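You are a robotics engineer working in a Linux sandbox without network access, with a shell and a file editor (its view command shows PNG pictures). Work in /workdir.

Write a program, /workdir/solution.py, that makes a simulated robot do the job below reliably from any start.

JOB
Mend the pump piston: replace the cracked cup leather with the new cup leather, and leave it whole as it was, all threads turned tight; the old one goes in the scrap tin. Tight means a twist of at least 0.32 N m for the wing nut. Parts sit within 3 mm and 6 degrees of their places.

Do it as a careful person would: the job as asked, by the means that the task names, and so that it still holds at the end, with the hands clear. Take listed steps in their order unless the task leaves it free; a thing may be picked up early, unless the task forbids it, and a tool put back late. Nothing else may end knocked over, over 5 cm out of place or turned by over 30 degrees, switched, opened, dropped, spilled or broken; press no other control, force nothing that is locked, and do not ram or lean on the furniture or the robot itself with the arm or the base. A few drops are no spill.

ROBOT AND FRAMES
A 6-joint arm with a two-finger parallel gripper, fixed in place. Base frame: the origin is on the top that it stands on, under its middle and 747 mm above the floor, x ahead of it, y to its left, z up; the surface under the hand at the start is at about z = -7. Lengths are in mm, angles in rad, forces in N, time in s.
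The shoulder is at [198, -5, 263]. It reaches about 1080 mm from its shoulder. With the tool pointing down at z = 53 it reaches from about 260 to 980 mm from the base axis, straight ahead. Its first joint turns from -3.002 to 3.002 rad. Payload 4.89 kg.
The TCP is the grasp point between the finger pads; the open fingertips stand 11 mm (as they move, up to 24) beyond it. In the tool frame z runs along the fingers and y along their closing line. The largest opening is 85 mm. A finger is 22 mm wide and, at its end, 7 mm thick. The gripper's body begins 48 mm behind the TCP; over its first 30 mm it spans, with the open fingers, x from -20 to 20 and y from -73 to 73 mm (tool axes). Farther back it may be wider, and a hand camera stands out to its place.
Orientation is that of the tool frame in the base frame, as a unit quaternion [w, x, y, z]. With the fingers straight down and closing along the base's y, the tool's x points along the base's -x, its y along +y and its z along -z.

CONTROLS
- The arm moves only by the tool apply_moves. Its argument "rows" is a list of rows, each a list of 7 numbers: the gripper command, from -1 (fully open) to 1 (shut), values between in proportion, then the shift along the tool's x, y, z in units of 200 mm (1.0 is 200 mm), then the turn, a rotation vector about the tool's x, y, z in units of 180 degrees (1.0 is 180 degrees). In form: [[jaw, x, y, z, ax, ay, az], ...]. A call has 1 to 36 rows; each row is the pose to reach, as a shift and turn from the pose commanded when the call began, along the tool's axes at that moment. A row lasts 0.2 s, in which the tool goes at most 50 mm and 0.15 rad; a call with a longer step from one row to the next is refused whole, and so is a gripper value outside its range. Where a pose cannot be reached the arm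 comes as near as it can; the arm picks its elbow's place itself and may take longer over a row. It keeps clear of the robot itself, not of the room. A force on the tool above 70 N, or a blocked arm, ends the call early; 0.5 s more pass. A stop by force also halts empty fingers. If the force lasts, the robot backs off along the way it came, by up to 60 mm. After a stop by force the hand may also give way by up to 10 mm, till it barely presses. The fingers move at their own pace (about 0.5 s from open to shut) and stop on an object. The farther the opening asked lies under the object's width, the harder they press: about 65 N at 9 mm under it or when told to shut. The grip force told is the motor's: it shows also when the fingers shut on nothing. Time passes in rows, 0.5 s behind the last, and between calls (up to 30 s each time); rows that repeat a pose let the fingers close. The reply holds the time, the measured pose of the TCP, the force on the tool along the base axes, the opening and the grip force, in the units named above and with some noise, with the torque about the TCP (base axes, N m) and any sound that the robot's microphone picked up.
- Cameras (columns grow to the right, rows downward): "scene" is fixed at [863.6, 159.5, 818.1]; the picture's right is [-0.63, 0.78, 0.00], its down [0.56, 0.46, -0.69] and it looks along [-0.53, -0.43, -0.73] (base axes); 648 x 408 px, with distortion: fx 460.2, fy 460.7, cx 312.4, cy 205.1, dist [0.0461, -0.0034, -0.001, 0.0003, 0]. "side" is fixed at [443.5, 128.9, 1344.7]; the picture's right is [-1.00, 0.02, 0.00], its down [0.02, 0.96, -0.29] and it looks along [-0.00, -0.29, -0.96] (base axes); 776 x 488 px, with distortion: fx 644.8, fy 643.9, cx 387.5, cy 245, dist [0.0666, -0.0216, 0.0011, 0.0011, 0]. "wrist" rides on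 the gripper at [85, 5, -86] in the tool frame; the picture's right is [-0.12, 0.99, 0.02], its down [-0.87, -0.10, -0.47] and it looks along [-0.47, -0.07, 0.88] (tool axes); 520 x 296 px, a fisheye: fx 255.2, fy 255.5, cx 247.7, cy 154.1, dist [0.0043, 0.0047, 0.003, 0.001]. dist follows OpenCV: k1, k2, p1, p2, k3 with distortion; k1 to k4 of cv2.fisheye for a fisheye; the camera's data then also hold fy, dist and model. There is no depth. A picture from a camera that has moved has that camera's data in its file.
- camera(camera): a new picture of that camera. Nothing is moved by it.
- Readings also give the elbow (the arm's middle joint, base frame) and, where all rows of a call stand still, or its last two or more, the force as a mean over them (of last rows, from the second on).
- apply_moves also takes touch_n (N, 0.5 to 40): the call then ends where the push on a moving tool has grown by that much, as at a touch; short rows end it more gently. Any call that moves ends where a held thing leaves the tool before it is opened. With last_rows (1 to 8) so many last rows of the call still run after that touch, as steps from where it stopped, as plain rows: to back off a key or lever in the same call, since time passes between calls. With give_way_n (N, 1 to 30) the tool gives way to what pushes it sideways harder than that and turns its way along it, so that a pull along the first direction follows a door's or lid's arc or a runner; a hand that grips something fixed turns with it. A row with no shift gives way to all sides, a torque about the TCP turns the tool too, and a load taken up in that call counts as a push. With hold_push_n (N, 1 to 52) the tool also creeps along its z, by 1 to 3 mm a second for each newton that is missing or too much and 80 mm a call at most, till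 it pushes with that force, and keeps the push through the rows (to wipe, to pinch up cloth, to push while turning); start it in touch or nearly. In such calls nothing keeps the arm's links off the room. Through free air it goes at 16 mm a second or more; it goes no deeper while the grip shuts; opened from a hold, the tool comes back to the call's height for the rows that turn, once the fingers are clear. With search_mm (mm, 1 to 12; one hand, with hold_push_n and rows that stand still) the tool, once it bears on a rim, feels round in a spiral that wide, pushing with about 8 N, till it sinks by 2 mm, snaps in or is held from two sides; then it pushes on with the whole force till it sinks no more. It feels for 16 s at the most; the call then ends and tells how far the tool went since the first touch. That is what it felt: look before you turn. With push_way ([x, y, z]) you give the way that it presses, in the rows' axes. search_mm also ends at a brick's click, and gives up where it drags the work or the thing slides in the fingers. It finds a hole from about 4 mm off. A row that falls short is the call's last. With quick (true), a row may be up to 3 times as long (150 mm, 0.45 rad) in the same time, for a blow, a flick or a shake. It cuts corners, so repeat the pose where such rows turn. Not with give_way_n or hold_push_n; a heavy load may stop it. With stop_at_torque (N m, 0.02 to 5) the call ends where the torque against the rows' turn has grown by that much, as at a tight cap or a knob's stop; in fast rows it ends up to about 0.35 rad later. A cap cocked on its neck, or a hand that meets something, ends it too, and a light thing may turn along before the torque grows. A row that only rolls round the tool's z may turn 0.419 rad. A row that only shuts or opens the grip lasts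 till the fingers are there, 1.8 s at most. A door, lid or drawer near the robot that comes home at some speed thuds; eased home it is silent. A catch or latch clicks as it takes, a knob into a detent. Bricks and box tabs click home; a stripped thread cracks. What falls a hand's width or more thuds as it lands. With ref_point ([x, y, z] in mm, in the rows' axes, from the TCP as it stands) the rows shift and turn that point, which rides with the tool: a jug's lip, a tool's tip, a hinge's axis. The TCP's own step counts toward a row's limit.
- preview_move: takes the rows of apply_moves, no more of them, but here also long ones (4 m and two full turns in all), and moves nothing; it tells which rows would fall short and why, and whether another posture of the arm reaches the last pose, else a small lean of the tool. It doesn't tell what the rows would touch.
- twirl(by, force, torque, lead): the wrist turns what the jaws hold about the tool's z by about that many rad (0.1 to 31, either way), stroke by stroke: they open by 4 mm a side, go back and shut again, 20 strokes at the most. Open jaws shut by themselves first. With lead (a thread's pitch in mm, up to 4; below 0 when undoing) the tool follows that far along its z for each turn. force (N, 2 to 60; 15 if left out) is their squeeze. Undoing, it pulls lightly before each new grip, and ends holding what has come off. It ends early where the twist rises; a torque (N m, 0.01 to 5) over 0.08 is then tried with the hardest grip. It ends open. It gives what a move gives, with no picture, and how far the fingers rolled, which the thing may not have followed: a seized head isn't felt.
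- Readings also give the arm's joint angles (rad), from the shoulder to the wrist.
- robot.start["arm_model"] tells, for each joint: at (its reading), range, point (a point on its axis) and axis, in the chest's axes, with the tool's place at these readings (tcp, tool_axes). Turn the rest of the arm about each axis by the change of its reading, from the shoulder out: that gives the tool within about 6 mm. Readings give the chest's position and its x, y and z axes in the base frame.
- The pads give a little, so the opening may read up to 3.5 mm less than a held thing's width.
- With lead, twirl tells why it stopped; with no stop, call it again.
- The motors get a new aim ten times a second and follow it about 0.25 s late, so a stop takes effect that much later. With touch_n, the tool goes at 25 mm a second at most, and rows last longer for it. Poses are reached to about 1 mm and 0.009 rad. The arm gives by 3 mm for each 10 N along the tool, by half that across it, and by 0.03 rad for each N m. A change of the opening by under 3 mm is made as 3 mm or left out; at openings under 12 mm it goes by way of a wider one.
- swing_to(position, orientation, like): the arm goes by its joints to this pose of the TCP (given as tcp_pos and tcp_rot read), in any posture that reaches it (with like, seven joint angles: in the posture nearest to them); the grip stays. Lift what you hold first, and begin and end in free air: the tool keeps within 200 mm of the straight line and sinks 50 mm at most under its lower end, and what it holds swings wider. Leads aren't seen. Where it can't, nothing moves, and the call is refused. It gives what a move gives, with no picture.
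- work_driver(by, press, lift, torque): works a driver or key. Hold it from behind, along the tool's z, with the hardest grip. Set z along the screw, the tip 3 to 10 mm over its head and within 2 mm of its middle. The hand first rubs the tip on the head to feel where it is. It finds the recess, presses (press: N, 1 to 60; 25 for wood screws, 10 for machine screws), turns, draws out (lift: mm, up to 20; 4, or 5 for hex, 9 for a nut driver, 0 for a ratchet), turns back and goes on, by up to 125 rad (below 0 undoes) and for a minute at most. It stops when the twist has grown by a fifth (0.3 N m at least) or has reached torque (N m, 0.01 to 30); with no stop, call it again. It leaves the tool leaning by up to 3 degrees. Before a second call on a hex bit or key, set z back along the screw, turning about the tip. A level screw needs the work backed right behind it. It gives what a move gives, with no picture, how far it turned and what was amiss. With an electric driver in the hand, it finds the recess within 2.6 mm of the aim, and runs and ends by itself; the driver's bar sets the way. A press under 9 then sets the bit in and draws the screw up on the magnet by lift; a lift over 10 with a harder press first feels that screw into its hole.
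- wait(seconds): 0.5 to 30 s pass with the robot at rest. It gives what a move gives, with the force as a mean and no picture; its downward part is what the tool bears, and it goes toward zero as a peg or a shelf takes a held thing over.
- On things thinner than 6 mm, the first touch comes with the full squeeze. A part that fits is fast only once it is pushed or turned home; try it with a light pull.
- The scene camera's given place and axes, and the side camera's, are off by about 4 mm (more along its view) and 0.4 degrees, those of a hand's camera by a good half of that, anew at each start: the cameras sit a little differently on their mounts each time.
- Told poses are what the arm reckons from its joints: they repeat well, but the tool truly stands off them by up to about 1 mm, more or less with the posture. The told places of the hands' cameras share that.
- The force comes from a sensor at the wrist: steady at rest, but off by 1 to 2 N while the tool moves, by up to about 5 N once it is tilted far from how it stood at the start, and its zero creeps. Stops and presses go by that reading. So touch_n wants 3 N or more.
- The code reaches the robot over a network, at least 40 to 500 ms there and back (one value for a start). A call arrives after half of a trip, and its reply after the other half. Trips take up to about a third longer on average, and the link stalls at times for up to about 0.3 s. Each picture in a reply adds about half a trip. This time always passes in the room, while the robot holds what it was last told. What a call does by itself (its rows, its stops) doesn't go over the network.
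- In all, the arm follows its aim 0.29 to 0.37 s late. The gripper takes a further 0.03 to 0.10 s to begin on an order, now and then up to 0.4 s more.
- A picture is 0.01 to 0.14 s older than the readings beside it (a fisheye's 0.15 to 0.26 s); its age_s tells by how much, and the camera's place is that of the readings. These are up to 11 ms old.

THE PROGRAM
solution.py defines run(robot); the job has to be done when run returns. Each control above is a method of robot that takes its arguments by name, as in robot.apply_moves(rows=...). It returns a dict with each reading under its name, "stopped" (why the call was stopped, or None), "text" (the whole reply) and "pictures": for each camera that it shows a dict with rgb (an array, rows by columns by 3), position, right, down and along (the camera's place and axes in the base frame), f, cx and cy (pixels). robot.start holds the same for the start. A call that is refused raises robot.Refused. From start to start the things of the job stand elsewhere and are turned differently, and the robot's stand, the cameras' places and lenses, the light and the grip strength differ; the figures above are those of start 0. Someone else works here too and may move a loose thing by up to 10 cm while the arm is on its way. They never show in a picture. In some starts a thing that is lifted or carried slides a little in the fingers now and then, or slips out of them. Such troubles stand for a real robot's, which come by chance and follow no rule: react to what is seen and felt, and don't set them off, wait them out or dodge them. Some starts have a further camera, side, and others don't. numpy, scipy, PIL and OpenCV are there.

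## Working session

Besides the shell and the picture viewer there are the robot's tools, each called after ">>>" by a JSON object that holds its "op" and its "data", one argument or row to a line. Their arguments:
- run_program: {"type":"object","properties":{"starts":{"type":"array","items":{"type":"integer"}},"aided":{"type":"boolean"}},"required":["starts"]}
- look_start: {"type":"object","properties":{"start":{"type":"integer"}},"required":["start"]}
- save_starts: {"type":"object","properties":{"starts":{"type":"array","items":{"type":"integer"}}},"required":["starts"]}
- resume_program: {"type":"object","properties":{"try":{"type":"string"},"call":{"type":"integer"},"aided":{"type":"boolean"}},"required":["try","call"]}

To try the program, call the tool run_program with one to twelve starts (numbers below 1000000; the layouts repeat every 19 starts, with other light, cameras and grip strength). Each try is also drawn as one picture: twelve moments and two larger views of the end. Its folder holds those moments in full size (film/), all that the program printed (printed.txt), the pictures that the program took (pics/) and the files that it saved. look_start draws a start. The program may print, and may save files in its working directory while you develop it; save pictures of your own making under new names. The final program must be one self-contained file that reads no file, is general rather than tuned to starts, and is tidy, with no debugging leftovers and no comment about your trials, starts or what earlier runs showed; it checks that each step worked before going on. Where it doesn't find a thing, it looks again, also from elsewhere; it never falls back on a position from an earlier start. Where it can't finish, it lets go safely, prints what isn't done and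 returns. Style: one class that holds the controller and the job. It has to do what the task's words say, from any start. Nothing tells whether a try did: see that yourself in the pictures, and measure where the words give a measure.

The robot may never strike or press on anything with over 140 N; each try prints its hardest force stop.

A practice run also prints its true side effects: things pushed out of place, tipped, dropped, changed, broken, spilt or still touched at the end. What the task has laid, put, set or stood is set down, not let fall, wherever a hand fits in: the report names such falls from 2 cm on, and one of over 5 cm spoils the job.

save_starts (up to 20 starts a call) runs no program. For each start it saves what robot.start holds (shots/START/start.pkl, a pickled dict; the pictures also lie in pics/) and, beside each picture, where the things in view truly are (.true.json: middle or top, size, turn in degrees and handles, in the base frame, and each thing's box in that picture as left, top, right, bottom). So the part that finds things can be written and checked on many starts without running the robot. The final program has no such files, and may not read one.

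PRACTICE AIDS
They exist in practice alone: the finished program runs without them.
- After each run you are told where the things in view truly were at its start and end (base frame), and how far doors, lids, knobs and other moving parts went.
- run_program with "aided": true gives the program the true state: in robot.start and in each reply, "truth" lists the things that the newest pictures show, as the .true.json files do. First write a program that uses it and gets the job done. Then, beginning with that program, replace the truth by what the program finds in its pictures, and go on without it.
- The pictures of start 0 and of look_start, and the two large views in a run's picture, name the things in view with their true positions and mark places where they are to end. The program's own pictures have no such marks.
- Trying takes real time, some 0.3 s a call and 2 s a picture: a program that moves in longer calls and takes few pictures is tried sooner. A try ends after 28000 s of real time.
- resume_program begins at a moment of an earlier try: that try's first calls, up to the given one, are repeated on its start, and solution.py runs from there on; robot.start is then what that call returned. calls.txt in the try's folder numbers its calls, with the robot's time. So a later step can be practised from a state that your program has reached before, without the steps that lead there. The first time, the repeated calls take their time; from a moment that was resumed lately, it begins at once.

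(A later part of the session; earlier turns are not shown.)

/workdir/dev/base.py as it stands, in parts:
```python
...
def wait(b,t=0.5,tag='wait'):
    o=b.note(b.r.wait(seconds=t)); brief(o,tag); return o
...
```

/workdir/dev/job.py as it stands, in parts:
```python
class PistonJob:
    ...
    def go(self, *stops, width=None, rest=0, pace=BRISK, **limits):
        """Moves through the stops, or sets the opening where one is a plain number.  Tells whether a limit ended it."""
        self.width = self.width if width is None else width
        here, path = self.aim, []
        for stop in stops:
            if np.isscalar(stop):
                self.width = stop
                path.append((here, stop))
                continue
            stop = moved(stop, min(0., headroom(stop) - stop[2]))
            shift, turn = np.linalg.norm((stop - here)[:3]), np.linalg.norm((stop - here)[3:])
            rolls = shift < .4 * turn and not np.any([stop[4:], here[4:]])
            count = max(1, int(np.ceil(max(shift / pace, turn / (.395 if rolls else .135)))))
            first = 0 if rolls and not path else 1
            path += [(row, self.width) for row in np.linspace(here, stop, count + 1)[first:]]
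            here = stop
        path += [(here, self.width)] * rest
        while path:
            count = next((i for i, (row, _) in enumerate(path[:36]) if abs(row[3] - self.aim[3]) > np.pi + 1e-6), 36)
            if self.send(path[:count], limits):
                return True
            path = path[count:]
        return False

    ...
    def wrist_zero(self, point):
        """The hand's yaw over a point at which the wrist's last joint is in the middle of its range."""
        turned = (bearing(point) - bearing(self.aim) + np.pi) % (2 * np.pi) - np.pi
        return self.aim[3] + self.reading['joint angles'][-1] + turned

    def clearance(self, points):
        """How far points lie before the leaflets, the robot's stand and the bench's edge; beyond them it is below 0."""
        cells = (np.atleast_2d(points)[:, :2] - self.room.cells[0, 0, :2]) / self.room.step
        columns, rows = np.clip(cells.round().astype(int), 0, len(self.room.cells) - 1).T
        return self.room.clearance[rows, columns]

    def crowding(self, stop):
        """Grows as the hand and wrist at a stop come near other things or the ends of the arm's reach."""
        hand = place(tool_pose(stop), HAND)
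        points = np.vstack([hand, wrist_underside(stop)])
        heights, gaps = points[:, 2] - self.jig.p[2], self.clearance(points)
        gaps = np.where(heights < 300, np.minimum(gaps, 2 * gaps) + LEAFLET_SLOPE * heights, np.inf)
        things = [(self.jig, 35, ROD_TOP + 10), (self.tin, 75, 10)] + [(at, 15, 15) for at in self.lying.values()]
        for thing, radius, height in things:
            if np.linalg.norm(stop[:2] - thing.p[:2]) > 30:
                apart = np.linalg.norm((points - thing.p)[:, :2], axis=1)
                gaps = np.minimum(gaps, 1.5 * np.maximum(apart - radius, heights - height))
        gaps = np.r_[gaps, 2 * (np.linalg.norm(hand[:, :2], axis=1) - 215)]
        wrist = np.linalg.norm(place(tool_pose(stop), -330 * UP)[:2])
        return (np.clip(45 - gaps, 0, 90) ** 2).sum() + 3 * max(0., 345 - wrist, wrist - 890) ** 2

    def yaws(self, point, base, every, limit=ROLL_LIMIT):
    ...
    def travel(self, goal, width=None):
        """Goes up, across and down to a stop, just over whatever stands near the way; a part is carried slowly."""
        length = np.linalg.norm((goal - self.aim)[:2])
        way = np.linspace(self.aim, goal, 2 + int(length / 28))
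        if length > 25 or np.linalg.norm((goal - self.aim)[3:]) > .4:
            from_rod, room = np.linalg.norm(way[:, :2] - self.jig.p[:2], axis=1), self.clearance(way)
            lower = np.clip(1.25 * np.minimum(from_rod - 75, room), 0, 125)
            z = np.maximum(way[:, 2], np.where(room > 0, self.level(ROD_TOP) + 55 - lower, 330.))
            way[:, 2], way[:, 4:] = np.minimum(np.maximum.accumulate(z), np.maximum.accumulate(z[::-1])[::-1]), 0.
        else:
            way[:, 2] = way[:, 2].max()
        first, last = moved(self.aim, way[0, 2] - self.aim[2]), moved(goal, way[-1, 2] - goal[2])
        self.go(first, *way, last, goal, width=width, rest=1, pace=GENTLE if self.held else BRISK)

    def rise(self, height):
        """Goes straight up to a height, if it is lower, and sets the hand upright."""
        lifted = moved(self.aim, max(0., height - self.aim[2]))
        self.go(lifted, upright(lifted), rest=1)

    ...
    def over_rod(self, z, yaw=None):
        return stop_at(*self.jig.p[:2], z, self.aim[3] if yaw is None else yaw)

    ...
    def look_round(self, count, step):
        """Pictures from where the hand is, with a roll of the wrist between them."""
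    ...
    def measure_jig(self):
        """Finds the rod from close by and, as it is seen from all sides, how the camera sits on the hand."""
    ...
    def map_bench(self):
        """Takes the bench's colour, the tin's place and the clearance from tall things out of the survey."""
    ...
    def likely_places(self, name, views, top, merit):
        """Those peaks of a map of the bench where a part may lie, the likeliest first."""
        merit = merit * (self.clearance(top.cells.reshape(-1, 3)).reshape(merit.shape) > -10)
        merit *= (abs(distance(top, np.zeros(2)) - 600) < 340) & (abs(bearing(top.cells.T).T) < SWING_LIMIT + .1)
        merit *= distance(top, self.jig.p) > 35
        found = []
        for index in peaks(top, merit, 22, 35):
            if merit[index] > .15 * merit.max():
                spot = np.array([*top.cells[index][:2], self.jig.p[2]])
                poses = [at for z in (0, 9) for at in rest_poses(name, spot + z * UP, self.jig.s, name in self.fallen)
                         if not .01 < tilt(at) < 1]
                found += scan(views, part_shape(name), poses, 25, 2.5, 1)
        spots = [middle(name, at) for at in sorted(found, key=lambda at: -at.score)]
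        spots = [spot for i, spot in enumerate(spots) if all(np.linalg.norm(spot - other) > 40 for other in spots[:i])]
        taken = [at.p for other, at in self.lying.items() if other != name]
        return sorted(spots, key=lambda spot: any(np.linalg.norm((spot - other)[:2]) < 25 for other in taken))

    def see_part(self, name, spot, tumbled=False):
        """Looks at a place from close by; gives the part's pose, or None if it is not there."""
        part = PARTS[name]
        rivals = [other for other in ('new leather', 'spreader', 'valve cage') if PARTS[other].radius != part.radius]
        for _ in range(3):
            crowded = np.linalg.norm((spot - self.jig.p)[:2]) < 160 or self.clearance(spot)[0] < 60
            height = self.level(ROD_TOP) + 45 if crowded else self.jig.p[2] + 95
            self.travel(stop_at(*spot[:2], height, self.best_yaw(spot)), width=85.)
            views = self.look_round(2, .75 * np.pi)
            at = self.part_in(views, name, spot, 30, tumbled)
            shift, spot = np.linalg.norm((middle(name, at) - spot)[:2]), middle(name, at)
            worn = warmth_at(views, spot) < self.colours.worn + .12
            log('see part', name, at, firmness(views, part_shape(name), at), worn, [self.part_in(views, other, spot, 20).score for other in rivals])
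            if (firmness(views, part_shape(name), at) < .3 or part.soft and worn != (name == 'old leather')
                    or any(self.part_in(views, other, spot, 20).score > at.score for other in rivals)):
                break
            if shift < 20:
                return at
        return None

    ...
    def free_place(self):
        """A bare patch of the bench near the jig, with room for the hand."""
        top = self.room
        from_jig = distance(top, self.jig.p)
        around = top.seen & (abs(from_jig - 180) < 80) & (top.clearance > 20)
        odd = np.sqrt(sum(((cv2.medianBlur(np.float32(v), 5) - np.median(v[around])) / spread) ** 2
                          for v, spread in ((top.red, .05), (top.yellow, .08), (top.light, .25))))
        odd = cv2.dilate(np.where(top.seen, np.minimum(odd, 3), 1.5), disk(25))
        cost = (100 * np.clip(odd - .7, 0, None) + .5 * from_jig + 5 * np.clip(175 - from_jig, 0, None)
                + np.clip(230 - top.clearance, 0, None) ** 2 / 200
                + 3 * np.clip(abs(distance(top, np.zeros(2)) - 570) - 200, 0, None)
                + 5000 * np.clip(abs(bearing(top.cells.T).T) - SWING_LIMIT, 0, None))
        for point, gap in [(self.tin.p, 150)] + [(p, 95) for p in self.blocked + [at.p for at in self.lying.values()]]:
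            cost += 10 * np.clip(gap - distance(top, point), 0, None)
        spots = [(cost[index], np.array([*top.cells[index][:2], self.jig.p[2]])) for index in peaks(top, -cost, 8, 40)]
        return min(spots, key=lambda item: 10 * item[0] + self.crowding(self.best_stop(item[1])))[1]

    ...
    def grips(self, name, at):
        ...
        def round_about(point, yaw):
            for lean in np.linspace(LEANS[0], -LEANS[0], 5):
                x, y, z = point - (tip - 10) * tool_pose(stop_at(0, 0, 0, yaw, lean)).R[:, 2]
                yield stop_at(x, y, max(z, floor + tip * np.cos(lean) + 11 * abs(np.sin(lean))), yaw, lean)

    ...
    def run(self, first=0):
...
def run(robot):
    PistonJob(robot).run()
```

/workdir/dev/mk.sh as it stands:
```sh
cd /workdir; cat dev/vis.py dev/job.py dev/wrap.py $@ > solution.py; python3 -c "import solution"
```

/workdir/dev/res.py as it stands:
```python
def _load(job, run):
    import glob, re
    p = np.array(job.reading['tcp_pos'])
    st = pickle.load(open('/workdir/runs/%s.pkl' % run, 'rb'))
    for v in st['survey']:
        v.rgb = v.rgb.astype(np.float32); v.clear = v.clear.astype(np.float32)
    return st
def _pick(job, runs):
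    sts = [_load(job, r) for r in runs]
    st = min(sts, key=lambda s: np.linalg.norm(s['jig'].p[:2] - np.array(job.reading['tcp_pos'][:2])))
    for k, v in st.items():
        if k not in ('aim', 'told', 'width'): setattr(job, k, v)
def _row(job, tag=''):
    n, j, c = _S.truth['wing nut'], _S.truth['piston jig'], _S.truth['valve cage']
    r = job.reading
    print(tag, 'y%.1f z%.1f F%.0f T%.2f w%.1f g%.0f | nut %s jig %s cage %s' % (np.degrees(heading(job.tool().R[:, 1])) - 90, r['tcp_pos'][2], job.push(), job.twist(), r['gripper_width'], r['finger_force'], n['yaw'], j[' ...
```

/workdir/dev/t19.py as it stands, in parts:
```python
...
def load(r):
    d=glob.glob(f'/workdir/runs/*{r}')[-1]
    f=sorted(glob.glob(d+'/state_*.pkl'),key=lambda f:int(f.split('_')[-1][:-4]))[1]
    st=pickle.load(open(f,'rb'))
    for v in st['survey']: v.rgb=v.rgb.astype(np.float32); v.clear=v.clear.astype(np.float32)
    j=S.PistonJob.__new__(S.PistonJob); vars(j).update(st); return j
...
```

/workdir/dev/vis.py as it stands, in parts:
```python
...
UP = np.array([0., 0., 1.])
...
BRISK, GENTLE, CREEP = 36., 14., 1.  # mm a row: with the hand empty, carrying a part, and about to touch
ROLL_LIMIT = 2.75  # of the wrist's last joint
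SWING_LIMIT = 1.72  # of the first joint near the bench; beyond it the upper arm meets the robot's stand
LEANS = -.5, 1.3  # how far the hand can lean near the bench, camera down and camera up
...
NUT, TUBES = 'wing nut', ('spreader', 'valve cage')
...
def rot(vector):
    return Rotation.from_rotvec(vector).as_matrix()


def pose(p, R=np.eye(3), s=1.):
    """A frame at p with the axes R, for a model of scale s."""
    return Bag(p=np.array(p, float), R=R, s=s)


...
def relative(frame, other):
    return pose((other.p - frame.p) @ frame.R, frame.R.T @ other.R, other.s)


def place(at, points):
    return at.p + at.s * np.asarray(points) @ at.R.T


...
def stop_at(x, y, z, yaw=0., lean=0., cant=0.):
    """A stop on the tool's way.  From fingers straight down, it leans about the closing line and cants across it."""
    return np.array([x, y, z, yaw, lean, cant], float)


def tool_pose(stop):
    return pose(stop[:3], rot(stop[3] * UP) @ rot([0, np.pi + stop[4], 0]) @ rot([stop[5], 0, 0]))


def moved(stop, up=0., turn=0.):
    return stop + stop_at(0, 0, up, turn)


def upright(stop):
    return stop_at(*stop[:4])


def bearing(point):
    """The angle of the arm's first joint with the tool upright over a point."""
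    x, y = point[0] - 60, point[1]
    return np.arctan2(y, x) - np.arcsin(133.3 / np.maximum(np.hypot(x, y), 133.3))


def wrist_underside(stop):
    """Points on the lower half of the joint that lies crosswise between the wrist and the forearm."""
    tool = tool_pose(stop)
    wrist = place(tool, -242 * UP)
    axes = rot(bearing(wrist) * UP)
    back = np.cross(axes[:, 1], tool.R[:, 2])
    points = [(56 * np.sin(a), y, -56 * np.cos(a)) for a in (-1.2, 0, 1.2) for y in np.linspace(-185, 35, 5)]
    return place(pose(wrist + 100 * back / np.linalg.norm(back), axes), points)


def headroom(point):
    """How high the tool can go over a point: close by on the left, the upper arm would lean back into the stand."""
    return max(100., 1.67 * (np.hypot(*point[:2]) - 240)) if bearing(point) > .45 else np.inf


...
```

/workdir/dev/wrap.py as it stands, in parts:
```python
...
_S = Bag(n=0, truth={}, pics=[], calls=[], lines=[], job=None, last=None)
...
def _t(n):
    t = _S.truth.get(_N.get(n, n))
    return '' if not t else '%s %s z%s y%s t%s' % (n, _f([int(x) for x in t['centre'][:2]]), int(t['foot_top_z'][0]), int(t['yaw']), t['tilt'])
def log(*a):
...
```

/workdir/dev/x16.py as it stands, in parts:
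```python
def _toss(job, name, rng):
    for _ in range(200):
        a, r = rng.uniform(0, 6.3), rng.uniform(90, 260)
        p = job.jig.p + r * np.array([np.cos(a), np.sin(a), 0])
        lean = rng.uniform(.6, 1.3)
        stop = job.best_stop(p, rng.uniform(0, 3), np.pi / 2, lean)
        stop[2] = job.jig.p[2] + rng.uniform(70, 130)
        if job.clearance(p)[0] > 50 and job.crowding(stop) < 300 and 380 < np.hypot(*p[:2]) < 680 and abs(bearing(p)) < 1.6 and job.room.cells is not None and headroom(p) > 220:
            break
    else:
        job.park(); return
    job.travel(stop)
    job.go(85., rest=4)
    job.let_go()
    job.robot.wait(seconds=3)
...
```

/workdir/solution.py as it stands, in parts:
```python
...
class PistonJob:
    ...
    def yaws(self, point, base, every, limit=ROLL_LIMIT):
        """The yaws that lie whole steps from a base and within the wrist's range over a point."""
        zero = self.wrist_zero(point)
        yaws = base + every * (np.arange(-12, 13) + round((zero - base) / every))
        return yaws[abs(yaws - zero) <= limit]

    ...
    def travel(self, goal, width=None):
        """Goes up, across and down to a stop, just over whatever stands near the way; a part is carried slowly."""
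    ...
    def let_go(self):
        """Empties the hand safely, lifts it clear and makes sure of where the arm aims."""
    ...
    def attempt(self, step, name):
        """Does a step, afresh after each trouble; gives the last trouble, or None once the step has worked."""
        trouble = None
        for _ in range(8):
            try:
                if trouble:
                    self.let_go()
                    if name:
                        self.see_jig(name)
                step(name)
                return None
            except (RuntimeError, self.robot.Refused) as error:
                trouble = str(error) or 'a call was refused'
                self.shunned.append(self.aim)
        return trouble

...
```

>>> {"op": "run_program", "data": {
  "starts": [1027,1028,1029,1030,1031,1032,1033,1034,1035,1036]
}}

```text
start 1027: the program ran to its end; ended at 831 s after 389 calls; force stops 0; side effects: none; picture: runs/076_start1027/film.png
truly, at the start (base frame, mm): piston jig middle [414.0, -192.0, 68.0], turned -69.0 degrees; piston plate middle [414.0, -192.0, 71.0], turned -69.0 degrees; cup leather middle [329.0, 123.0, 8.0], turned 133.0 degrees; brass spreader middle [414.0, -192.0, 93.0], turned -69.0 degrees; valve cage middle [414.0, -192.0, 120.0], turned -69.0 degrees; wing nut middle [414.0, -192.0, 147.0], turned -69.0 degrees; cracked cup leather middle [414.0, -192.0, 84.0], turned -69.0 degrees; scrap tin top [643.0, -302.0, -5.0], turned -70.0 degrees; frog game leaflet middle [547.0, 302.0, 122.0], turned -48.0 degrees; spares board middle [333.0, 86.0, -4.0], turned -41.0 degrees; scrap tin middle [643.0, -302.0, 6.0], turned -70.0 degrees
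truly, at the end (base frame, mm): piston jig middle [412.0, -190.0, 68.0], turned -70.0 degrees; piston plate middle [412.0, -189.0, 71.0], turned -70.0 degrees; cup leather middle [412.0, -189.0, 84.0], turned 134.0 degrees; brass spreader middle [412.0, -189.0, 92.0], turned -101.0 degrees; valve cage middle [413.0, -189.0, 119.0], turned -41.0 degrees; wing nut middle [412.0, -190.0, 146.0], turned -38.0 degrees; cracked cup leather middle [647.0, -300.0, 3.0], turned 55.0 degrees; scrap tin top [643.0, -302.0, -5.0], turned -70.0 degrees; scrap tin middle [643.0, -302.0, 6.0], turned -70.0 degrees; spares board middle [333.0, 86.0, -4.0], turned -41.0 degrees

start 1028: the program ran to its end; ended at 779 s after 358 calls; force stops 0; side effects: none; picture: runs/076_start1028/film.png
truly, at the start (base frame, mm): piston jig middle [519.0, -301.0, 75.0], turned -137.0 degrees; piston plate middle [519.0, -301.0, 78.0], turned -137.0 degrees; cup leather middle [667.0, -183.0, 15.0], turned -128.0 degrees; brass spreader middle [519.0, -301.0, 100.0], turned -137.0 degrees; valve cage middle [519.0, -301.0, 127.0], turned -137.0 degrees; wing nut middle [519.0, -301.0, 155.0], turned -137.0 degrees; cracked cup leather middle [519.0, -301.0, 91.0], turned -137.0 degrees; scrap tin top [253.0, -238.0, 2.0], turned -163.0 degrees; spares board middle [725.0, -172.0, 2.0], turned 176.0 degrees; scrap tin middle [253.0, -238.0, 13.0], turned -163.0 degrees
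truly, at the end (base frame, mm): piston jig middle [518.0, -300.0, 75.0], turned -137.0 degrees; piston plate middle [517.0, -300.0, 78.0], turned -137.0 degrees; cup leather middle [518.0, -301.0, 91.0], turned -159.0 degrees; brass spreader middle [517.0, -301.0, 100.0], turned 132.0 degrees; valve cage middle [517.0, -300.0, 127.0], turned -137.0 degrees; wing nut middle [518.0, -300.0, 154.0], turned 133.0 degrees; cracked cup leather middle [255.0, -241.0, 10.0], turned -92.0 degrees; scrap tin top [253.0, -238.0, 2.0], turned -163.0 degrees; spares board middle [725.0, -172.0, 2.0], turned 176.0 degrees; scrap tin middle [253.0, -238.0, 13.0], turned -163.0 degrees; frog game leaflet middle [796.0, -551.0, 136.0], turned -177.0 degrees; pump piston leaflet middle [251.0, -568.0, 136.0], turned -176.0 degrees

start 1029: the program ran to its end; ended at 712 s after 327 calls; force stops 0; side effects: none; picture: runs/076_start1029/film.png
truly, at the start (base frame, mm): piston jig middle [230.0, -489.0, 77.0], turned -165.0 degrees; piston plate middle [230.0, -489.0, 81.0], turned -165.0 degrees; cup leather middle [267.0, -243.0, 17.0], turned -55.0 degrees; brass spreader middle [230.0, -489.0, 102.0], turned -165.0 degrees; valve cage middle [230.0, -489.0, 130.0], turned -165.0 degrees; wing nut middle [230.0, -489.0, 157.0], turned -165.0 degrees; cracked cup leather middle [230.0, -489.0, 93.0], turned -165.0 degrees; scrap tin top [223.0, -736.0, 3.0], turned -118.0 degrees; scrap tin middle [223.0, -736.0, 15.0], turned -118.0 degrees
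truly, at the end (base frame, mm): piston jig middle [232.0, -488.0, 77.0], turned -165.0 degrees; piston plate middle [232.0, -488.0, 81.0], turned -165.0 degrees; cup leather middle [232.0, -488.0, 93.0], turned -56.0 degrees; brass spreader middle [232.0, -488.0, 102.0], turned -166.0 degrees; valve cage middle [233.0, -488.0, 130.0], turned -130.0 degrees; wing nut middle [232.0, -488.0, 157.0], turned 114.0 degrees; cracked cup leather middle [226.0, -738.0, 11.0], turned -51.0 degrees; scrap tin top [223.0, -736.0, 3.0], turned -118.0 degrees; spares board middle [253.0, -277.0, 4.0], turned -67.0 degrees; scrap tin middle [223.0, -736.0, 15.0], turned -118.0 degrees; pump piston leaflet middle [539.0, -717.0, 130.0], turned -103.0 degrees

start 1030: the program ran to its end; ended at 1006 s after 449 calls; force stops 0; side effects: none; picture: runs/076_start1030/film.png
truly, at the start (base frame, mm): piston jig middle [507.0, -274.0, 66.0], turned -154.0 degrees; piston plate middle [507.0, -274.0, 69.0], turned -154.0 degrees; cup leather middle [714.0, -259.0, 9.0], turned -80.0 degrees; brass spreader middle [507.0, -274.0, 90.0], turned -154.0 degrees; valve cage middle [507.0, -274.0, 116.0], turned -154.0 degrees; wing nut middle [507.0, -274.0, 142.0], turned -154.0 degrees; cracked cup leather middle [507.0, -274.0, 81.0], turned -154.0 degrees; scrap tin top [199.0, -295.0, -4.0], turned 171.0 degrees
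truly, at the end (base frame, mm): piston jig middle [505.0, -274.0, 66.0], turned -154.0 degrees; piston plate middle [505.0, -274.0, 69.0], turned -148.0 degrees; cup leather middle [505.0, -275.0, 81.0], turned -178.0 degrees; brass spreader middle [505.0, -274.0, 89.0], turned -122.0 degrees; valve cage middle [505.0, -274.0, 115.0], turned -118.0 degrees; wing nut middle [505.0, -274.0, 141.0], turned -178.0 degrees; cracked cup leather middle [202.0, -299.0, 3.0], turned 30.0 degrees; scrap tin top [199.0, -295.0, -4.0], turned 171.0 degrees; spares board middle [697.0, -214.0, -3.0], turned 162.0 degrees; scrap tin middle [199.0, -295.0, 7.0], turned 171.0 degrees; frog game leaflet middle [776.0, -535.0, 119.0], turned -174.0 degrees

start 1031: the program ran to its end; ended at 971 s after 458 calls; force stops 0; side effects: none; picture: runs/076_start1031/film.png
truly, at the start (base frame, mm): piston jig middle [336.0, -464.0, 69.0], turned -103.0 degrees; piston plate middle [336.0, -464.0, 73.0], turned -103.0 degrees; cup leather middle [309.0, -248.0, 1.0], turned -104.0 degrees; brass spreader middle [336.0, -464.0, 94.0], turned -103.0 degrees; valve cage middle [336.0, -464.0, 121.0], turned -103.0 degrees; wing nut middle [336.0, -464.0, 147.0], turned -103.0 degrees; cracked cup leather middle [336.0, -464.0, 85.0], turned -103.0 degrees; scrap tin top [229.0, -668.0, -3.0], turned -107.0 degrees; scrap tin middle [229.0, -668.0, 7.0], turned -107.0 degrees
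truly, at the end (base frame, mm): piston jig middle [336.0, -464.0, 69.0], turned -104.0 degrees; piston plate middle [336.0, -464.0, 73.0], turned -104.0 degrees; cup leather middle [335.0, -465.0, 85.0], turned -105.0 degrees; brass spreader middle [336.0, -465.0, 93.0], turned -84.0 degrees; valve cage middle [336.0, -464.0, 120.0], turned -104.0 degrees; wing nut middle [336.0, -464.0, 147.0], turned 143.0 degrees; cracked cup leather middle [224.0, -669.0, 4.0], turned -7.0 degrees; scrap tin top [222.0, -667.0, -3.0], turned -107.0 degrees; pump piston leaflet middle [590.0, -596.0, 122.0], turned -93.0 degrees; scrap tin middle [222.0, -667.0, 7.0], turned -107.0 degrees; spares board middle [186.0, -269.0, -2.0], turned -83.0 degrees

start 1032: the program ran to its end; ended at 881 s after 378 calls; force stops 0; side effects: none; picture: runs/076_start1032/film.png
truly, at the start (base frame, mm): piston jig middle [462.0, -394.0, 71.0], turned -159.0 degrees; piston plate middle [462.0, -394.0, 75.0], turned -159.0 degrees; cup leather middle [636.0, -287.0, 2.0], turned 12.0 degrees; brass spreader middle [462.0, -394.0, 96.0], turned -159.0 degrees; valve cage middle [462.0, -394.0, 123.0], turned -159.0 degrees; wing nut middle [462.0, -394.0, 150.0], turned -159.0 degrees; cracked cup leather middle [462.0, -394.0, 87.0], turned -159.0 degrees; scrap tin top [221.0, -290.0, -2.0], turned 177.0 degrees; pump piston leaflet middle [182.0, -606.0, 135.0], turned 179.0 degrees; scrap tin middle [221.0, -290.0, 9.0], turned 177.0 degrees
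truly, at the end (base frame, mm):

start 1033: the program ran to its end; ended at 864 s after 432 calls; force stops 0; side effects: none; picture: runs/076_start1033/film.png
truly, at the start (base frame, mm): piston jig middle [460.0, -273.0, 69.0], turned -172.0 degrees; piston plate middle [460.0, -273.0, 72.0], turned -172.0 degrees; cup leather middle [713.0, -268.0, 8.0], turned 96.0 degrees; brass spreader middle [460.0, -273.0, 93.0], turned -172.0 degrees; valve cage middle [460.0, -273.0, 119.0], turned -172.0 degrees; wing nut middle [460.0, -273.0, 145.0], turned -172.0 degrees; cracked cup leather middle [460.0, -273.0, 85.0], turned -172.0 degrees; scrap tin top [208.0, -341.0, 0.0], turned 180.0 degrees; scrap tin middle [208.0, -341.0, 11.0], turned 180.0 degrees; pump piston leaflet middle [207.0, -538.0, 119.0], turned 171.0 degrees; spares board middle [673.0, -358.0, 0.0], turned -159.0 degrees
truly, at the end (base frame, mm): piston jig middle [457.0, -272.0, 69.0], turned -174.0 degrees; piston plate middle [457.0, -272.0, 72.0], turned 173.0 degrees; cup leather middle [458.0, -271.0, 84.0], turned 93.0 degrees; brass spreader middle [457.0, -272.0, 93.0], turned -106.0 degrees; valve cage middle [457.0, -272.0, 119.0], turned -144.0 degrees; wing nut middle [457.0, -272.0, 145.0], turned 131.0 degrees; cracked cup leather middle [208.0, -344.0, 7.0], turned 24.0 degrees; scrap tin top [209.0, -341.0, 0.0], turned 180.0 degrees; spares board middle [672.0, -358.0, 0.0], turned -159.0 degrees; scrap tin middle [209.0, -341.0, 11.0], turned 180.0 degrees; pump piston leaflet middle [207.0, -538.0, 119.0], turned 171.0 degrees

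start 1034: the program ran to its end; ended at 857 s after 404 calls; force stops 0; side effects: none; picture: runs/076_start1034/film.png
truly, at the start (base frame, mm): piston jig middle [155.0, 515.0, 67.0], turned -137.0 degrees; piston plate middle [155.0, 515.0, 70.0], turned -137.0 degrees; cup leather middle [49.0, 715.0, 8.0], turned -131.0 degrees; brass spreader middle [155.0, 515.0, 91.0], turned -137.0 degrees; valve cage middle [155.0, 515.0, 118.0], turned -137.0 degrees; wing nut middle [155.0, 515.0, 144.0], turned -137.0 degrees; cracked cup leather middle [155.0, 515.0, 83.0], turned -137.0 degrees; scrap tin top [11.0, 335.0, -4.0], turned -96.0 degrees; spares board middle [49.0, 710.0, -4.0], turned -138.0 degrees; frog game leaflet middle [424.0, 746.0, 126.0], turned -92.0 degrees; scrap tin middle [11.0, 335.0, 7.0], turned -96.0 degrees
truly, at the end (base frame, mm): piston jig middle [155.0, 518.0, 67.0], turned -138.0 degrees; piston plate middle [155.0, 518.0, 70.0], turned -138.0 degrees; cup leather middle [155.0, 518.0, 83.0], turned -134.0 degrees; brass spreader middle [155.0, 518.0, 91.0], turned -139.0 degrees; valve cage middle [155.0, 518.0, 118.0], turned -110.0 degrees; wing nut middle [155.0, 518.0, 144.0], turned 167.0 degrees; cracked cup leather middle [10.0, 335.0, 3.0], turned -158.0 degrees; scrap tin top [11.0, 335.0, -4.0], turned -96.0 degrees; spares board middle [49.0, 710.0, -4.0], turned -138.0 degrees; scrap tin middle [11.0, 335.0, 7.0], turned -96.0 degrees; frog game leaflet middle [424.0, 746.0, 126.0], turned -92.0 degrees

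start 1035: the program ran to its end; ended at 803 s after 394 calls; force stops 0; side effects: none; picture: runs/076_start1035/film.png
truly, at the start (base frame, mm): piston jig middle [500.0, -219.0, 68.0], turned 117.0 degrees; piston plate middle [500.0, -219.0, 71.0], turned 117.0 degrees; cup leather middle [691.0, -174.0, 1.0], turned -41.0 degrees; brass spreader middle [500.0, -219.0, 91.0], turned 117.0 degrees; valve cage middle [500.0, -219.0, 117.0], turned 117.0 degrees; wing nut middle [500.0, -219.0, 144.0], turned 117.0 degrees; cracked cup leather middle [500.0, -219.0, 83.0], turned 117.0 degrees; scrap tin top [289.0, -224.0, -3.0], turned -178.0 degrees; scrap tin middle [289.0, -224.0, 8.0], turned -178.0 degrees
truly, at the end (base frame, mm): piston jig middle [503.0, -214.0, 68.0], turned 116.0 degrees; piston plate middle [503.0, -214.0, 71.0], turned 115.0 degrees; cup leather middle [504.0, -214.0, 83.0], turned -147.0 degrees; brass spreader middle [503.0, -213.0, 91.0], turned 112.0 degrees; valve cage middle [503.0, -214.0, 117.0], turned 145.0 degrees; wing nut middle [503.0, -214.0, 143.0], turned 77.0 degrees; cracked cup leather middle [288.0, -225.0, 5.0], turned -58.0 degrees; scrap tin top [289.0, -224.0, -3.0], turned -178.0 degrees; spares board middle [675.0, -252.0, -2.0], turned 165.0 degrees; scrap tin middle [289.0, -224.0, 8.0], turned -178.0 degrees; pump piston leaflet middle [280.0, -455.0, 131.0], turned -178.0 degrees

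start 1036: the program ran to its end; ended at 1390 s after 514 calls; force stops 0; side effects: none; picture: runs/076_start1036/film.png
truly, at the start (base frame, mm): piston jig middle [167.0, -489.0, 75.0], turned -27.0 degrees; piston plate middle [167.0, -489.0, 78.0], turned -27.0 degrees; cup leather middle [310.0, -220.0, 5.0], turned 157.0 degrees; brass spreader middle [167.0, -489.0, 100.0], turned -27.0 degrees; valve cage middle [167.0, -489.0, 127.0], turned -27.0 degrees; wing nut middle [167.0, -489.0, 155.0], turned -27.0 degrees; cracked cup leather middle [167.0, -489.0, 91.0], turned -27.0 degrees; scrap tin top [237.0, -748.0, 2.0], turned -74.0 degrees; frog game leaflet middle [578.0, -171.0, 121.0], turned -86.0 degrees
truly, at the end (base frame, mm): piston jig middle [167.0, -488.0, 75.0], turned -27.0 degrees; piston plate middle [167.0, -488.0, 78.0], turned -27.0 degrees; cup leather middle [168.0, -489.0, 91.0], turned 126.0 degrees; brass spreader middle [167.0, -488.0, 100.0], turned -25.0 degrees; valve cage middle [15.0, -476.0, 16.0], turned -141.0 degrees; wing nut middle [107.0, -654.0, 10.0], turned 59.0 degrees; cracked cup leather middle [235.0, -749.0, 9.0], turned -36.0 degrees; scrap tin top [237.0, -748.0, 2.0], turned -74.0 degrees; frog game leaflet middle [578.0, -171.0, 121.0], turned -86.0 degrees; pump piston leaflet middle [522.0, -635.0, 121.0], turned -106.0 degrees
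Stopped: the valve cage was not found. Not done: put the valve cage on; put the wing nut on; tighten the wing nut.
```

View /workdir/runs/076_start1036/film.png

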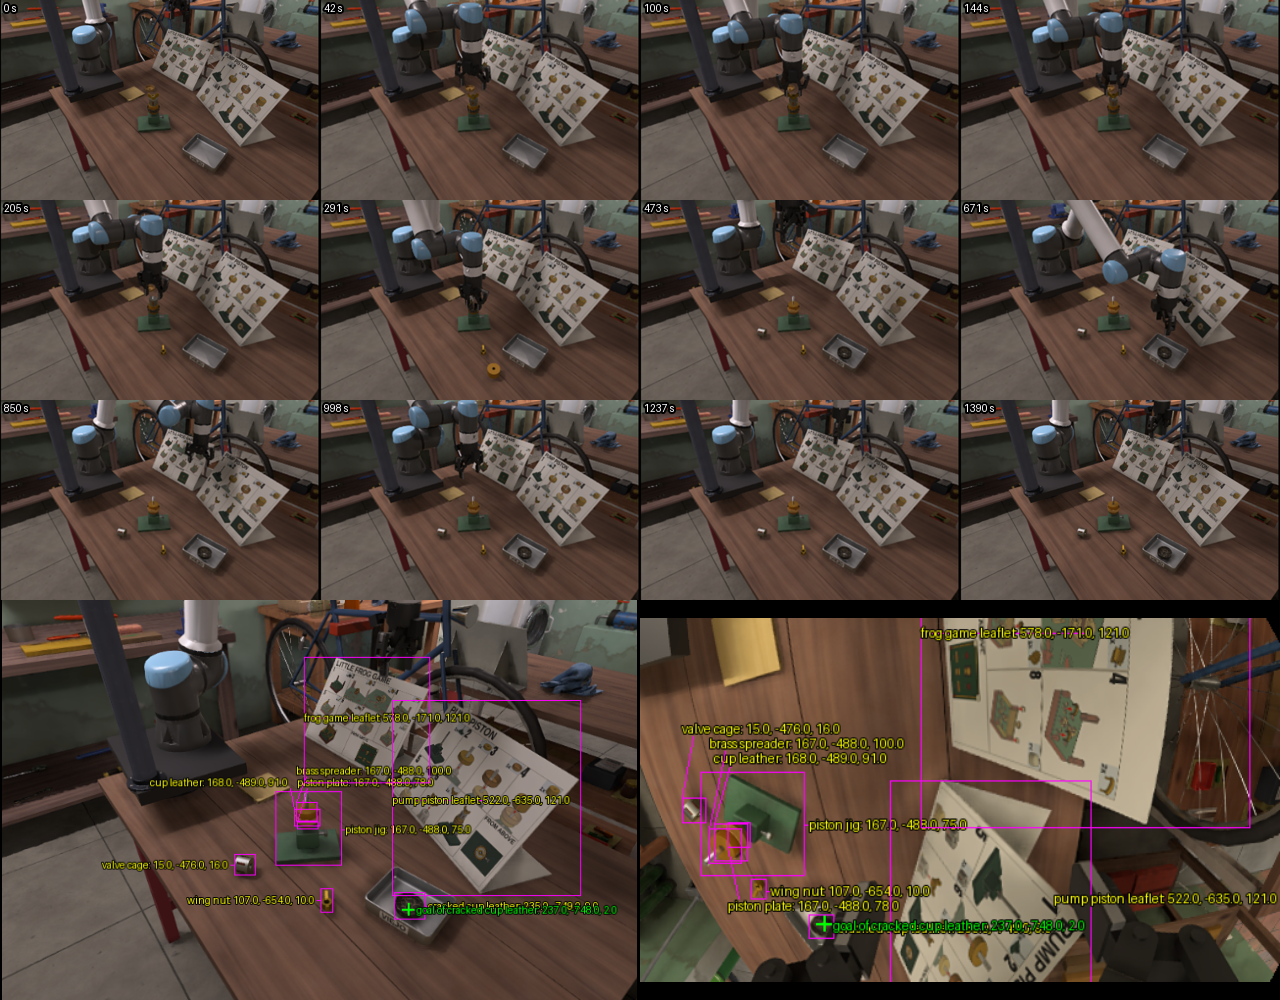

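```bash
cd /workdir; for d in runs/076*; do echo "$d: $(grep -v -E 'apply_moves$|camera$|as asked|changed by|has grown' $d/calls.txt | cut -c1-90 | head -5 | tr '\n' ';')"; done; python3 - <<'E'
import json,glob
import numpy as np
for f in sorted(glob.glob('/workdir/runs/076_start1036/pics/*wrist.json'))[8:60]:
    d=json.load(open(f)); print(f.split('/')[-1][:3], np.round(d['position']).astype(int).tolist(), end='; ')
E
```

```text
runs/076_start1027: 
runs/076_start1028: 
runs/076_start1029: 
runs/076_start1030: 
runs/076_start1031: 
runs/076_start1032: 
runs/076_start1033: 
runs/076_start1034: 
runs/076_start1035: 
runs/076_start1036: 
023 [240, -530, 292]; 026 [239, -445, 292]; 028 [95, -533, 291]; 047 [249, -467, 292]; 049 [86, -511, 292]; 096 [36, -609, 158]; 103 [97, -444, 293]; 105 [239, -535, 292]; 115 [318, -290, 159]; 122 [243, -450, 293]; 124 [93, -528, 292]; 132 [96, -443, 263]; 136 [16, -703, 166]; 143 [96, -443, 292]; 145 [238, -533, 292]; 153 [242, -450, 247]; 156 [321, -737, 384]; 159 [314, -722, 161]; 165 [314, -722, 384]; 168 [366, -156, 178]; 170 [226, -224, 177]; 178 [92, -451, 278]; 185 [92, -451, 293]; 188 [243, -526, 292]; 190 [157, -702, 177]; 192 [4, -732, 177]; 199 [104, -433, 289]; 206 [104, -432, 292]; 208 [231, -544, 292]; 211 [299, -266, 177]; 213 [159, -334, 176]; 225 [92, -451, 293]; 227 [243, -525, 293]; 229 [258, -300, 283]; 231 [141, -403, 283]; 235 [199, -564, 484]; 237 [247, -455, 484]; 239 [138, -408, 484]; 241 [90, -516, 485]; 243 [191, -725, 178]; 246 [343, -689, 178]; 248 [337, -184, 178]; 250 [186, -220, 178]; 252 [49, -598, 178]; 254 [198, -642, 178]; 257 [350, -684, 178]; 259 [202, -640, 177]; 261 [463, -423, 282]; 263 [508, -274, 282]; 271 [234, -437, 292]; 273 [101, -541, 291]; 275 [252, -297, 282]; 
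```

```bash
cd /workdir; cat > dev/x18.py <<'E'
def _dev(job):
    import re
    for side in (-1, 1):
      for z in (25, 100, 210, 330):
        out = []
        for r in (300, 380, 460, 550, 650, 750, 850):
            bs = np.r_[np.linspace(-1.6, side * 1.55, 8), side * np.linspace(1.6, 2.41, 28)]
            rows = []
            for b in bs:
                p = rot(b * UP) @ [r, 133.3, z] + [60, 0, 0]
                step = relative(job.told, tool_pose(stop_at(*p, job.wrist_zero(p) if abs(b + 1.6) < 3 else job.aim[3] + job.reading['joint angles'][-1] + b + 1.6)))
                rows.append([-1., *map(float, step.p / 200), *map(float, Rotation.from_matrix(step.R).as_rotvec() / np.pi)])
            try: t = job.robot._r.preview_move(rows=rows)['text']
            except Exception as e: out.append('ref'); continue
            bad = [int(x) for x in re.findall(r'row (\d+)', t)]
            bad = [b for b in bad if b > 8]
            out.append('%d:%s' % (r, '%.2f' % bs[min(bad) - 1] if bad else 'ok'))
            if r == 460 and z == 25 and side < 0: print(t[:300])
        print(side, z, *out)
E
sh dev/mk.sh dev/x18.py
```

```text
(no output)
```

>>> {"op": "run_program", "data": {
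  "starts": [143,0],
  "aided": true
}}

```text
start 143: the program ran to its end; ended at 4 s after 56 calls; force stops 0; side effects: none; picture: runs/077_start143/film.png
truly, at the start (base frame, mm): piston jig middle [167.0, -489.0, 75.0], turned -27.0 degrees; piston plate middle [167.0, -489.0, 78.0], turned -27.0 degrees; cup leather middle [310.0, -220.0, 5.0], turned 157.0 degrees; brass spreader middle [167.0, -489.0, 100.0], turned -27.0 degrees; valve cage middle [167.0, -489.0, 127.0], turned -27.0 degrees; wing nut middle [167.0, -489.0, 155.0], turned -27.0 degrees; cracked cup leather middle [167.0, -489.0, 91.0], turned -27.0 degrees; scrap tin top [237.0, -748.0, 2.0], turned -74.0 degrees; frog game leaflet middle [578.0, -171.0, 121.0], turned -85.0 degrees
truly, at the end (base frame, mm): piston jig middle [167.0, -489.0, 75.0], turned -27.0 degrees; piston plate middle [167.0, -489.0, 78.0], turned -27.0 degrees; cup leather middle [310.0, -220.0, 5.0], turned 157.0 degrees; brass spreader middle [167.0, -489.0, 100.0], turned -27.0 degrees; valve cage middle [167.0, -489.0, 127.0], turned -27.0 degrees; wing nut middle [167.0, -489.0, 155.0], turned -27.0 degrees; cracked cup leather middle [167.0, -489.0, 91.0], turned -27.0 degrees; scrap tin top [237.0, -748.0, 2.0], turned -74.0 degrees; frog game leaflet middle [578.0, -171.0, 121.0], turned -85.0 degrees
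would fall short: row 20, 21, 22, 23, 24, 25, 26, 27, 28, 29, 30, 31, 32, 33, 34, 35, 36 (row 20: the arm would meet the robot's body; short by 6.0 mm and 0.017 rad; no clear posture reaches the last pose from here)
-1 25 300:-1.87 380:-1.90 460:-1.93 550:-2.02 650:-2.11 750:ok 850:ok
-1 100 300:-1.90 380:-1.90 460:-1.93 550:-1.93 650:-2.02 750:-2.20 850:ok
-1 210 300:-1.93 380:-1.87 460:-2.02 550:-1.93 650:-1.96 750:-2.05 850:ok
-1 330 300:-1.93 380:-1.87 460:-2.02 550:-2.02 650:-1.93 750:-2.02 850:ok
1 25 300:2.23 380:2.20 460:2.20 550:2.20 650:2.20 750:2.17 ref
1 100 300:2.11 380:2.20 460:2.23 550:2.20 650:2.20 750:2.17 ref
1 210 300:ok 380:1.81 460:2.17 550:2.23 650:2.20 750:2.20 ref
1 330 300:ok 380:ok 460:1.93 550:2.20 650:2.20 750:2.20 ref

start 0: the program ran to its end; ended at 6 s after 56 calls; force stops 0; side effects: none; picture: runs/077_start0/film.png
truly, at the start (base frame, mm): piston jig middle [516.0, -309.0, 70.0], turned 141.0 degrees; piston plate middle [516.0, -309.0, 74.0], turned 141.0 degrees; cup leather middle [686.0, -250.0, 10.0], turned 169.0 degrees; brass spreader middle [516.0, -309.0, 95.0], turned 141.0 degrees; valve cage middle [516.0, -309.0, 122.0], turned 141.0 degrees; wing nut middle [516.0, -309.0, 149.0], turned 141.0 degrees; cracked cup leather middle [516.0, -309.0, 86.0], turned 141.0 degrees; scrap tin top [289.0, -255.0, -3.0], turned 163.0 degrees; pump piston leaflet middle [324.0, -544.0, 137.0], turned -175.0 degrees; scrap tin middle [289.0, -255.0, 8.0], turned 163.0 degrees
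truly, at the end (base frame, mm): piston jig middle [516.0, -309.0, 70.0], turned 141.0 degrees; piston plate middle [516.0, -309.0, 74.0], turned 141.0 degrees; cup leather middle [686.0, -250.0, 10.0], turned 169.0 degrees; brass spreader middle [516.0, -309.0, 95.0], turned 141.0 degrees; valve cage middle [516.0, -309.0, 122.0], turned 141.0 degrees; wing nut middle [516.0, -309.0, 149.0], turned 141.0 degrees; cracked cup leather middle [516.0, -309.0, 86.0], turned 141.0 degrees; scrap tin top [289.0, -255.0, -3.0], turned 163.0 degrees; pump piston leaflet middle [324.0, -544.0, 137.0], turned -175.0 degrees; scrap tin middle [289.0, -255.0, 8.0], turned 163.0 degrees
would fall short: row 20, 21, 22, 23, 24, 25, 26, 27, 28, 29, 30, 31, 32, 33, 34, 35, 36 (row 20: the arm would meet the robot's body; short by 6.0 mm and 0.017 rad; no clear posture reaches the last pose from here)
-1 25 300:-1.87 380:-1.90 460:-1.93 550:-2.02 650:-2.11 750:ok 850:ok
-1 100 300:-1.90 380:-1.90 460:-1.93 550:-1.93 650:-2.02 750:-2.20 850:ok
-1 210 300:-1.93 380:-1.87 460:-2.02 550:-1.93 650:-1.96 750:-2.05 850:ok
-1 330 300:-1.93 380:-1.87 460:-2.02 550:-2.02 650:-1.93 750:-2.02 850:ok
1 25 300:2.23 380:2.20 460:2.20 550:2.20 650:2.20 750:2.17 850:2.17
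1 100 300:2.11 380:2.20 460:2.23 550:2.20 650:2.20 750:2.20 850:2.17
1 210 300:ok 380:1.81 460:2.17 550:2.23 650:2.20 750:2.20 850:2.17
1 330 300:ok 380:ok 460:1.93 550:2.20 650:2.20 750:2.20 850:2.17
```

```bash
cd /workdir; cp dev/job.py dev/job_v7.py; cp dev/vis.py dev/vis_v7.py; python3 - <<'E'
v=open('dev/vis.py').read(); j=open('dev/job.py').read()
def rep(s,a,b):
    assert s.count(a)==1,(s.count(a),a); return s.replace(a,b)
v=rep(v,"SWING_LIMIT = 1.72  # of the first joint near the bench; beyond it","SWING_LIMIT = 1.82  # of the first joint; beyond it")
v=rep(v,'''def headroom(point):
    """How high the tool can go over a point: close by on the left, the upper arm would lean back into the stand."""
    return max(100., 1.67 * (np.hypot(*point[:2]) - 240)) if bearing(point) > .45 else np.inf
''','''def within_reach(stop):
    """The nearest stop at which the upper arm neither swings nor, close by on the left, leans back into the stand."""
    wrist = place(tool_pose(stop), WRIST)
    swing, arm = bearing(wrist), wrist - FIRST_JOINT
    x, y, _ = rot((np.clip(swing, -SWING_LIMIT, SWING_LIMIT) - swing) * UP) @ arm - arm
    headroom = max(100., 1.67 * (np.hypot(*stop[:2]) - 240)) if swing > .45 else np.inf
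    return stop + stop_at(x, y, min(0., headroom - stop[2]))
''')
v=rep(v,"    x, y = point[0] - 60, point[1]\n","    x, y = point[0] - FIRST_JOINT[0], point[1]\n")
v=rep(v,"    wrist = place(tool, -242 * UP)\n","    wrist = place(tool, WRIST)\n")
v=rep(v,"ROLL_LIMIT = 2.75","FIRST_JOINT, WRIST = np.array([60., 0., 0.]), -242 * UP  # points on joints' axes, in the base's and the tool's frame\nROLL_LIMIT = 2.75")
j=rep(j,"stop = moved(stop, min(0., headroom(stop) - stop[2]))","stop = within_reach(stop)")
j=rep(j,'''        return (np.clip(45 - gaps, 0, 90) ** 2).sum() + 3 * max(0., 345 - wrist, wrist - 890) ** 2
''','''        beyond = max(345 - wrist, wrist - 890, 20 * np.linalg.norm(within_reach(stop) - stop))
        return (np.clip(45 - gaps, 0, 90) ** 2).sum() + 3 * beyond ** 2
''')
j=rep(j,'''        length = np.linalg.norm((goal - self.aim)[:2])
        way = np.linspace(self.aim, goal, 2 + int(length / 28))
        if length > 25 or np.linalg.norm((goal - self.aim)[3:]) > .4:
''','''        length = np.linalg.norm((goal - self.aim)[:2])
        way = np.linspace(self.aim, goal, 2 + int(length / 28))
        if length > 25 or np.linalg.norm((goal - self.aim)[3:]) > .4:
            way = np.array([within_reach(upright(stop)) for stop in way])
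''')
j=rep(j,'''            way[:, 2], way[:, 4:] = np.minimum(np.maximum.accumulate(z), np.maximum.accumulate(z[::-1])[::-1]), 0.
''','''            way[:, 2] = np.minimum(np.maximum.accumulate(z), np.maximum.accumulate(z[::-1])[::-1])
''')
j=rep(j,"< SWING_LIMIT + .1)","< SWING_LIMIT + .4)")
j=rep(j,"- SWING_LIMIT, 0, None))","+ .1 - SWING_LIMIT, 0, None))")
j=rep(j,"for lean in np.linspace(LEANS[0], -LEANS[0], 5):","for lean in np.arange(LEANS[0], .8, .25):")
j=rep(j,'''            crowded = np.linalg.norm((spot - self.jig.p)[:2]) < 160 or self.clearance(spot)[0] < 60
''','''            crowded = (np.linalg.norm((spot - self.jig.p)[:2]) < 160 or self.clearance(spot)[0] < 60
                       or abs(bearing(spot)) > SWING_LIMIT)
''')
open('dev/vis.py','w').write(v); open('dev/job.py','w').write(j)
open('dev/x19.py','w').write('''def _dev(job):
    _pick(job, ['072_start143/state_%s'])
    job.lying = {'valve cage': pose([200, -350, job.jig.p[2]]), NUT: pose([107, -654, job.jig.p[2]])}
    job.fallen.add('valve cage')
    job.mount = np.zeros(6)
    job.aim[3] += 2 * np.pi * 0
    job.rise(400.)
    job.stack = ['new leather', 'spreader', 'x']
    job.go(job.over_rod(400.)); job.survey = job.look_round(4, np.pi / 2)
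    job.nut_in = lambda views, jig: pose(jig.p, rot(UP) @ jig.R)
    job.measure_jig(); del job.nut_in
    job.stack = ['new leather', 'spreader']
    job.map_bench()
    job.lying['valve cage'] = pose([20, -470, job.jig.p[2]])
    job.run(8)
''' % [l for l in open('runs/072_start143/trace.txt') if 'STEP 8' in l][0].split()[0][1:])
E
sed -i 's/ and headroom(p) > 220//; s/abs(bearing(p)) < 1.6/abs(bearing(p)) < 2./' dev/x15.py dev/x16.py; sh dev/mk.sh dev/res.py dev/x19.py; sed -n 220,226p runs/076_start1036/calls.txt
```

```text
220 550.0 s apply_moves
221 550.3 s camera
222 558.5 s apply_moves
223 559.6 s apply_moves
224 561.0 s apply_moves
225 562.2 s apply_moves
226 564.1 s apply_moves
```

```bash
cd /workdir; N=$(grep "STEP 8" runs/072_start143/trace.txt | cut -d' ' -f1 | tr -d '#'); echo $N; cat > dev/x19.py <<E
def _dev(job):
    _pick(job, ['072_start143/state_$N'])
    name = 'valve cage'
    t = job.attempt(job.pick_up, name)
    for x, y, z, turn, lean in ((15, -476, 30, .5, 1.2), (-10, -540, 30, -.5, 1.), (0, -420, 60, .3, 1.1), (-30, -500, 45, .7, .9)):
        if t: break
        p = np.array([x, y, 0.])
        yaw = min(job.yaws(p, turn, 2 * np.pi, 3.), key=lambda a: abs(a - job.aim[3]))
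        try:
            job.travel(stop_at(x, y, job.jig.p[2] + z, yaw, lean))
            job.go(85., rest=4)
            job.let_go()
        except RuntimeError as e: log('DROP toss error', str(e)); job.let_go()
        job.robot.wait(seconds=3)
        job.lying[name] = pose([200, -350, job.jig.p[2]])
        job.robot.camera(camera='scene')
        log('STEP', 'x'); n0 = _S.n; was = _t(name)
        t = job.attempt(job.pick_up, name)
        log('DROP', was[:3], was[len(name):], '%d+%d' % (n0, _S.n - n0), t or 'ok')
    job.attempt(lambda _: job.let_go(), None)
E
sh dev/mk.sh dev/res.py dev/x19.py; sed -i 's/for _ in range(8):/for _ in range(3):/' solution.py
```

```text
172
```

>>> {"op": "resume_program", "data": {
  "try": "072_start143",
  "call": 172,
  "aided": true
}}

```text
start 143: the program ran to its end; ended at 850 s after 194 calls; force stops 0; side effects: none; picture: runs/078_start143/film.png
truly, at the start (base frame, mm): piston jig middle [167.0, -489.0, 75.0], turned -27.0 degrees; piston plate middle [167.0, -489.0, 78.0], turned -27.0 degrees; cup leather middle [310.0, -220.0, 5.0], turned 157.0 degrees; brass spreader middle [167.0, -489.0, 100.0], turned -27.0 degrees; valve cage middle [167.0, -489.0, 127.0], turned -27.0 degrees; wing nut middle [167.0, -489.0, 155.0], turned -27.0 degrees; cracked cup leather middle [167.0, -489.0, 91.0], turned -27.0 degrees; scrap tin top [237.0, -748.0, 2.0], turned -74.0 degrees; frog game leaflet middle [578.0, -171.0, 121.0], turned -85.0 degrees
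truly, at the end (base frame, mm): piston jig middle [167.0, -489.0, 75.0], turned -27.0 degrees; piston plate middle [167.0, -489.0, 78.0], turned -27.0 degrees; cup leather middle [167.0, -489.0, 91.0], turned 126.0 degrees; brass spreader middle [166.0, -489.0, 100.0], turned -25.0 degrees; valve cage middle [87.0, -748.0, 12.0], turned 100.0 degrees; wing nut middle [106.0, -654.0, 10.0], turned 61.0 degrees; cracked cup leather middle [234.0, -750.0, 9.0], turned -36.0 degrees; scrap tin top [237.0, -749.0, 2.0], turned -74.0 degrees; scrap tin middle [237.0, -749.0, 13.0], turned -74.0 degrees
```

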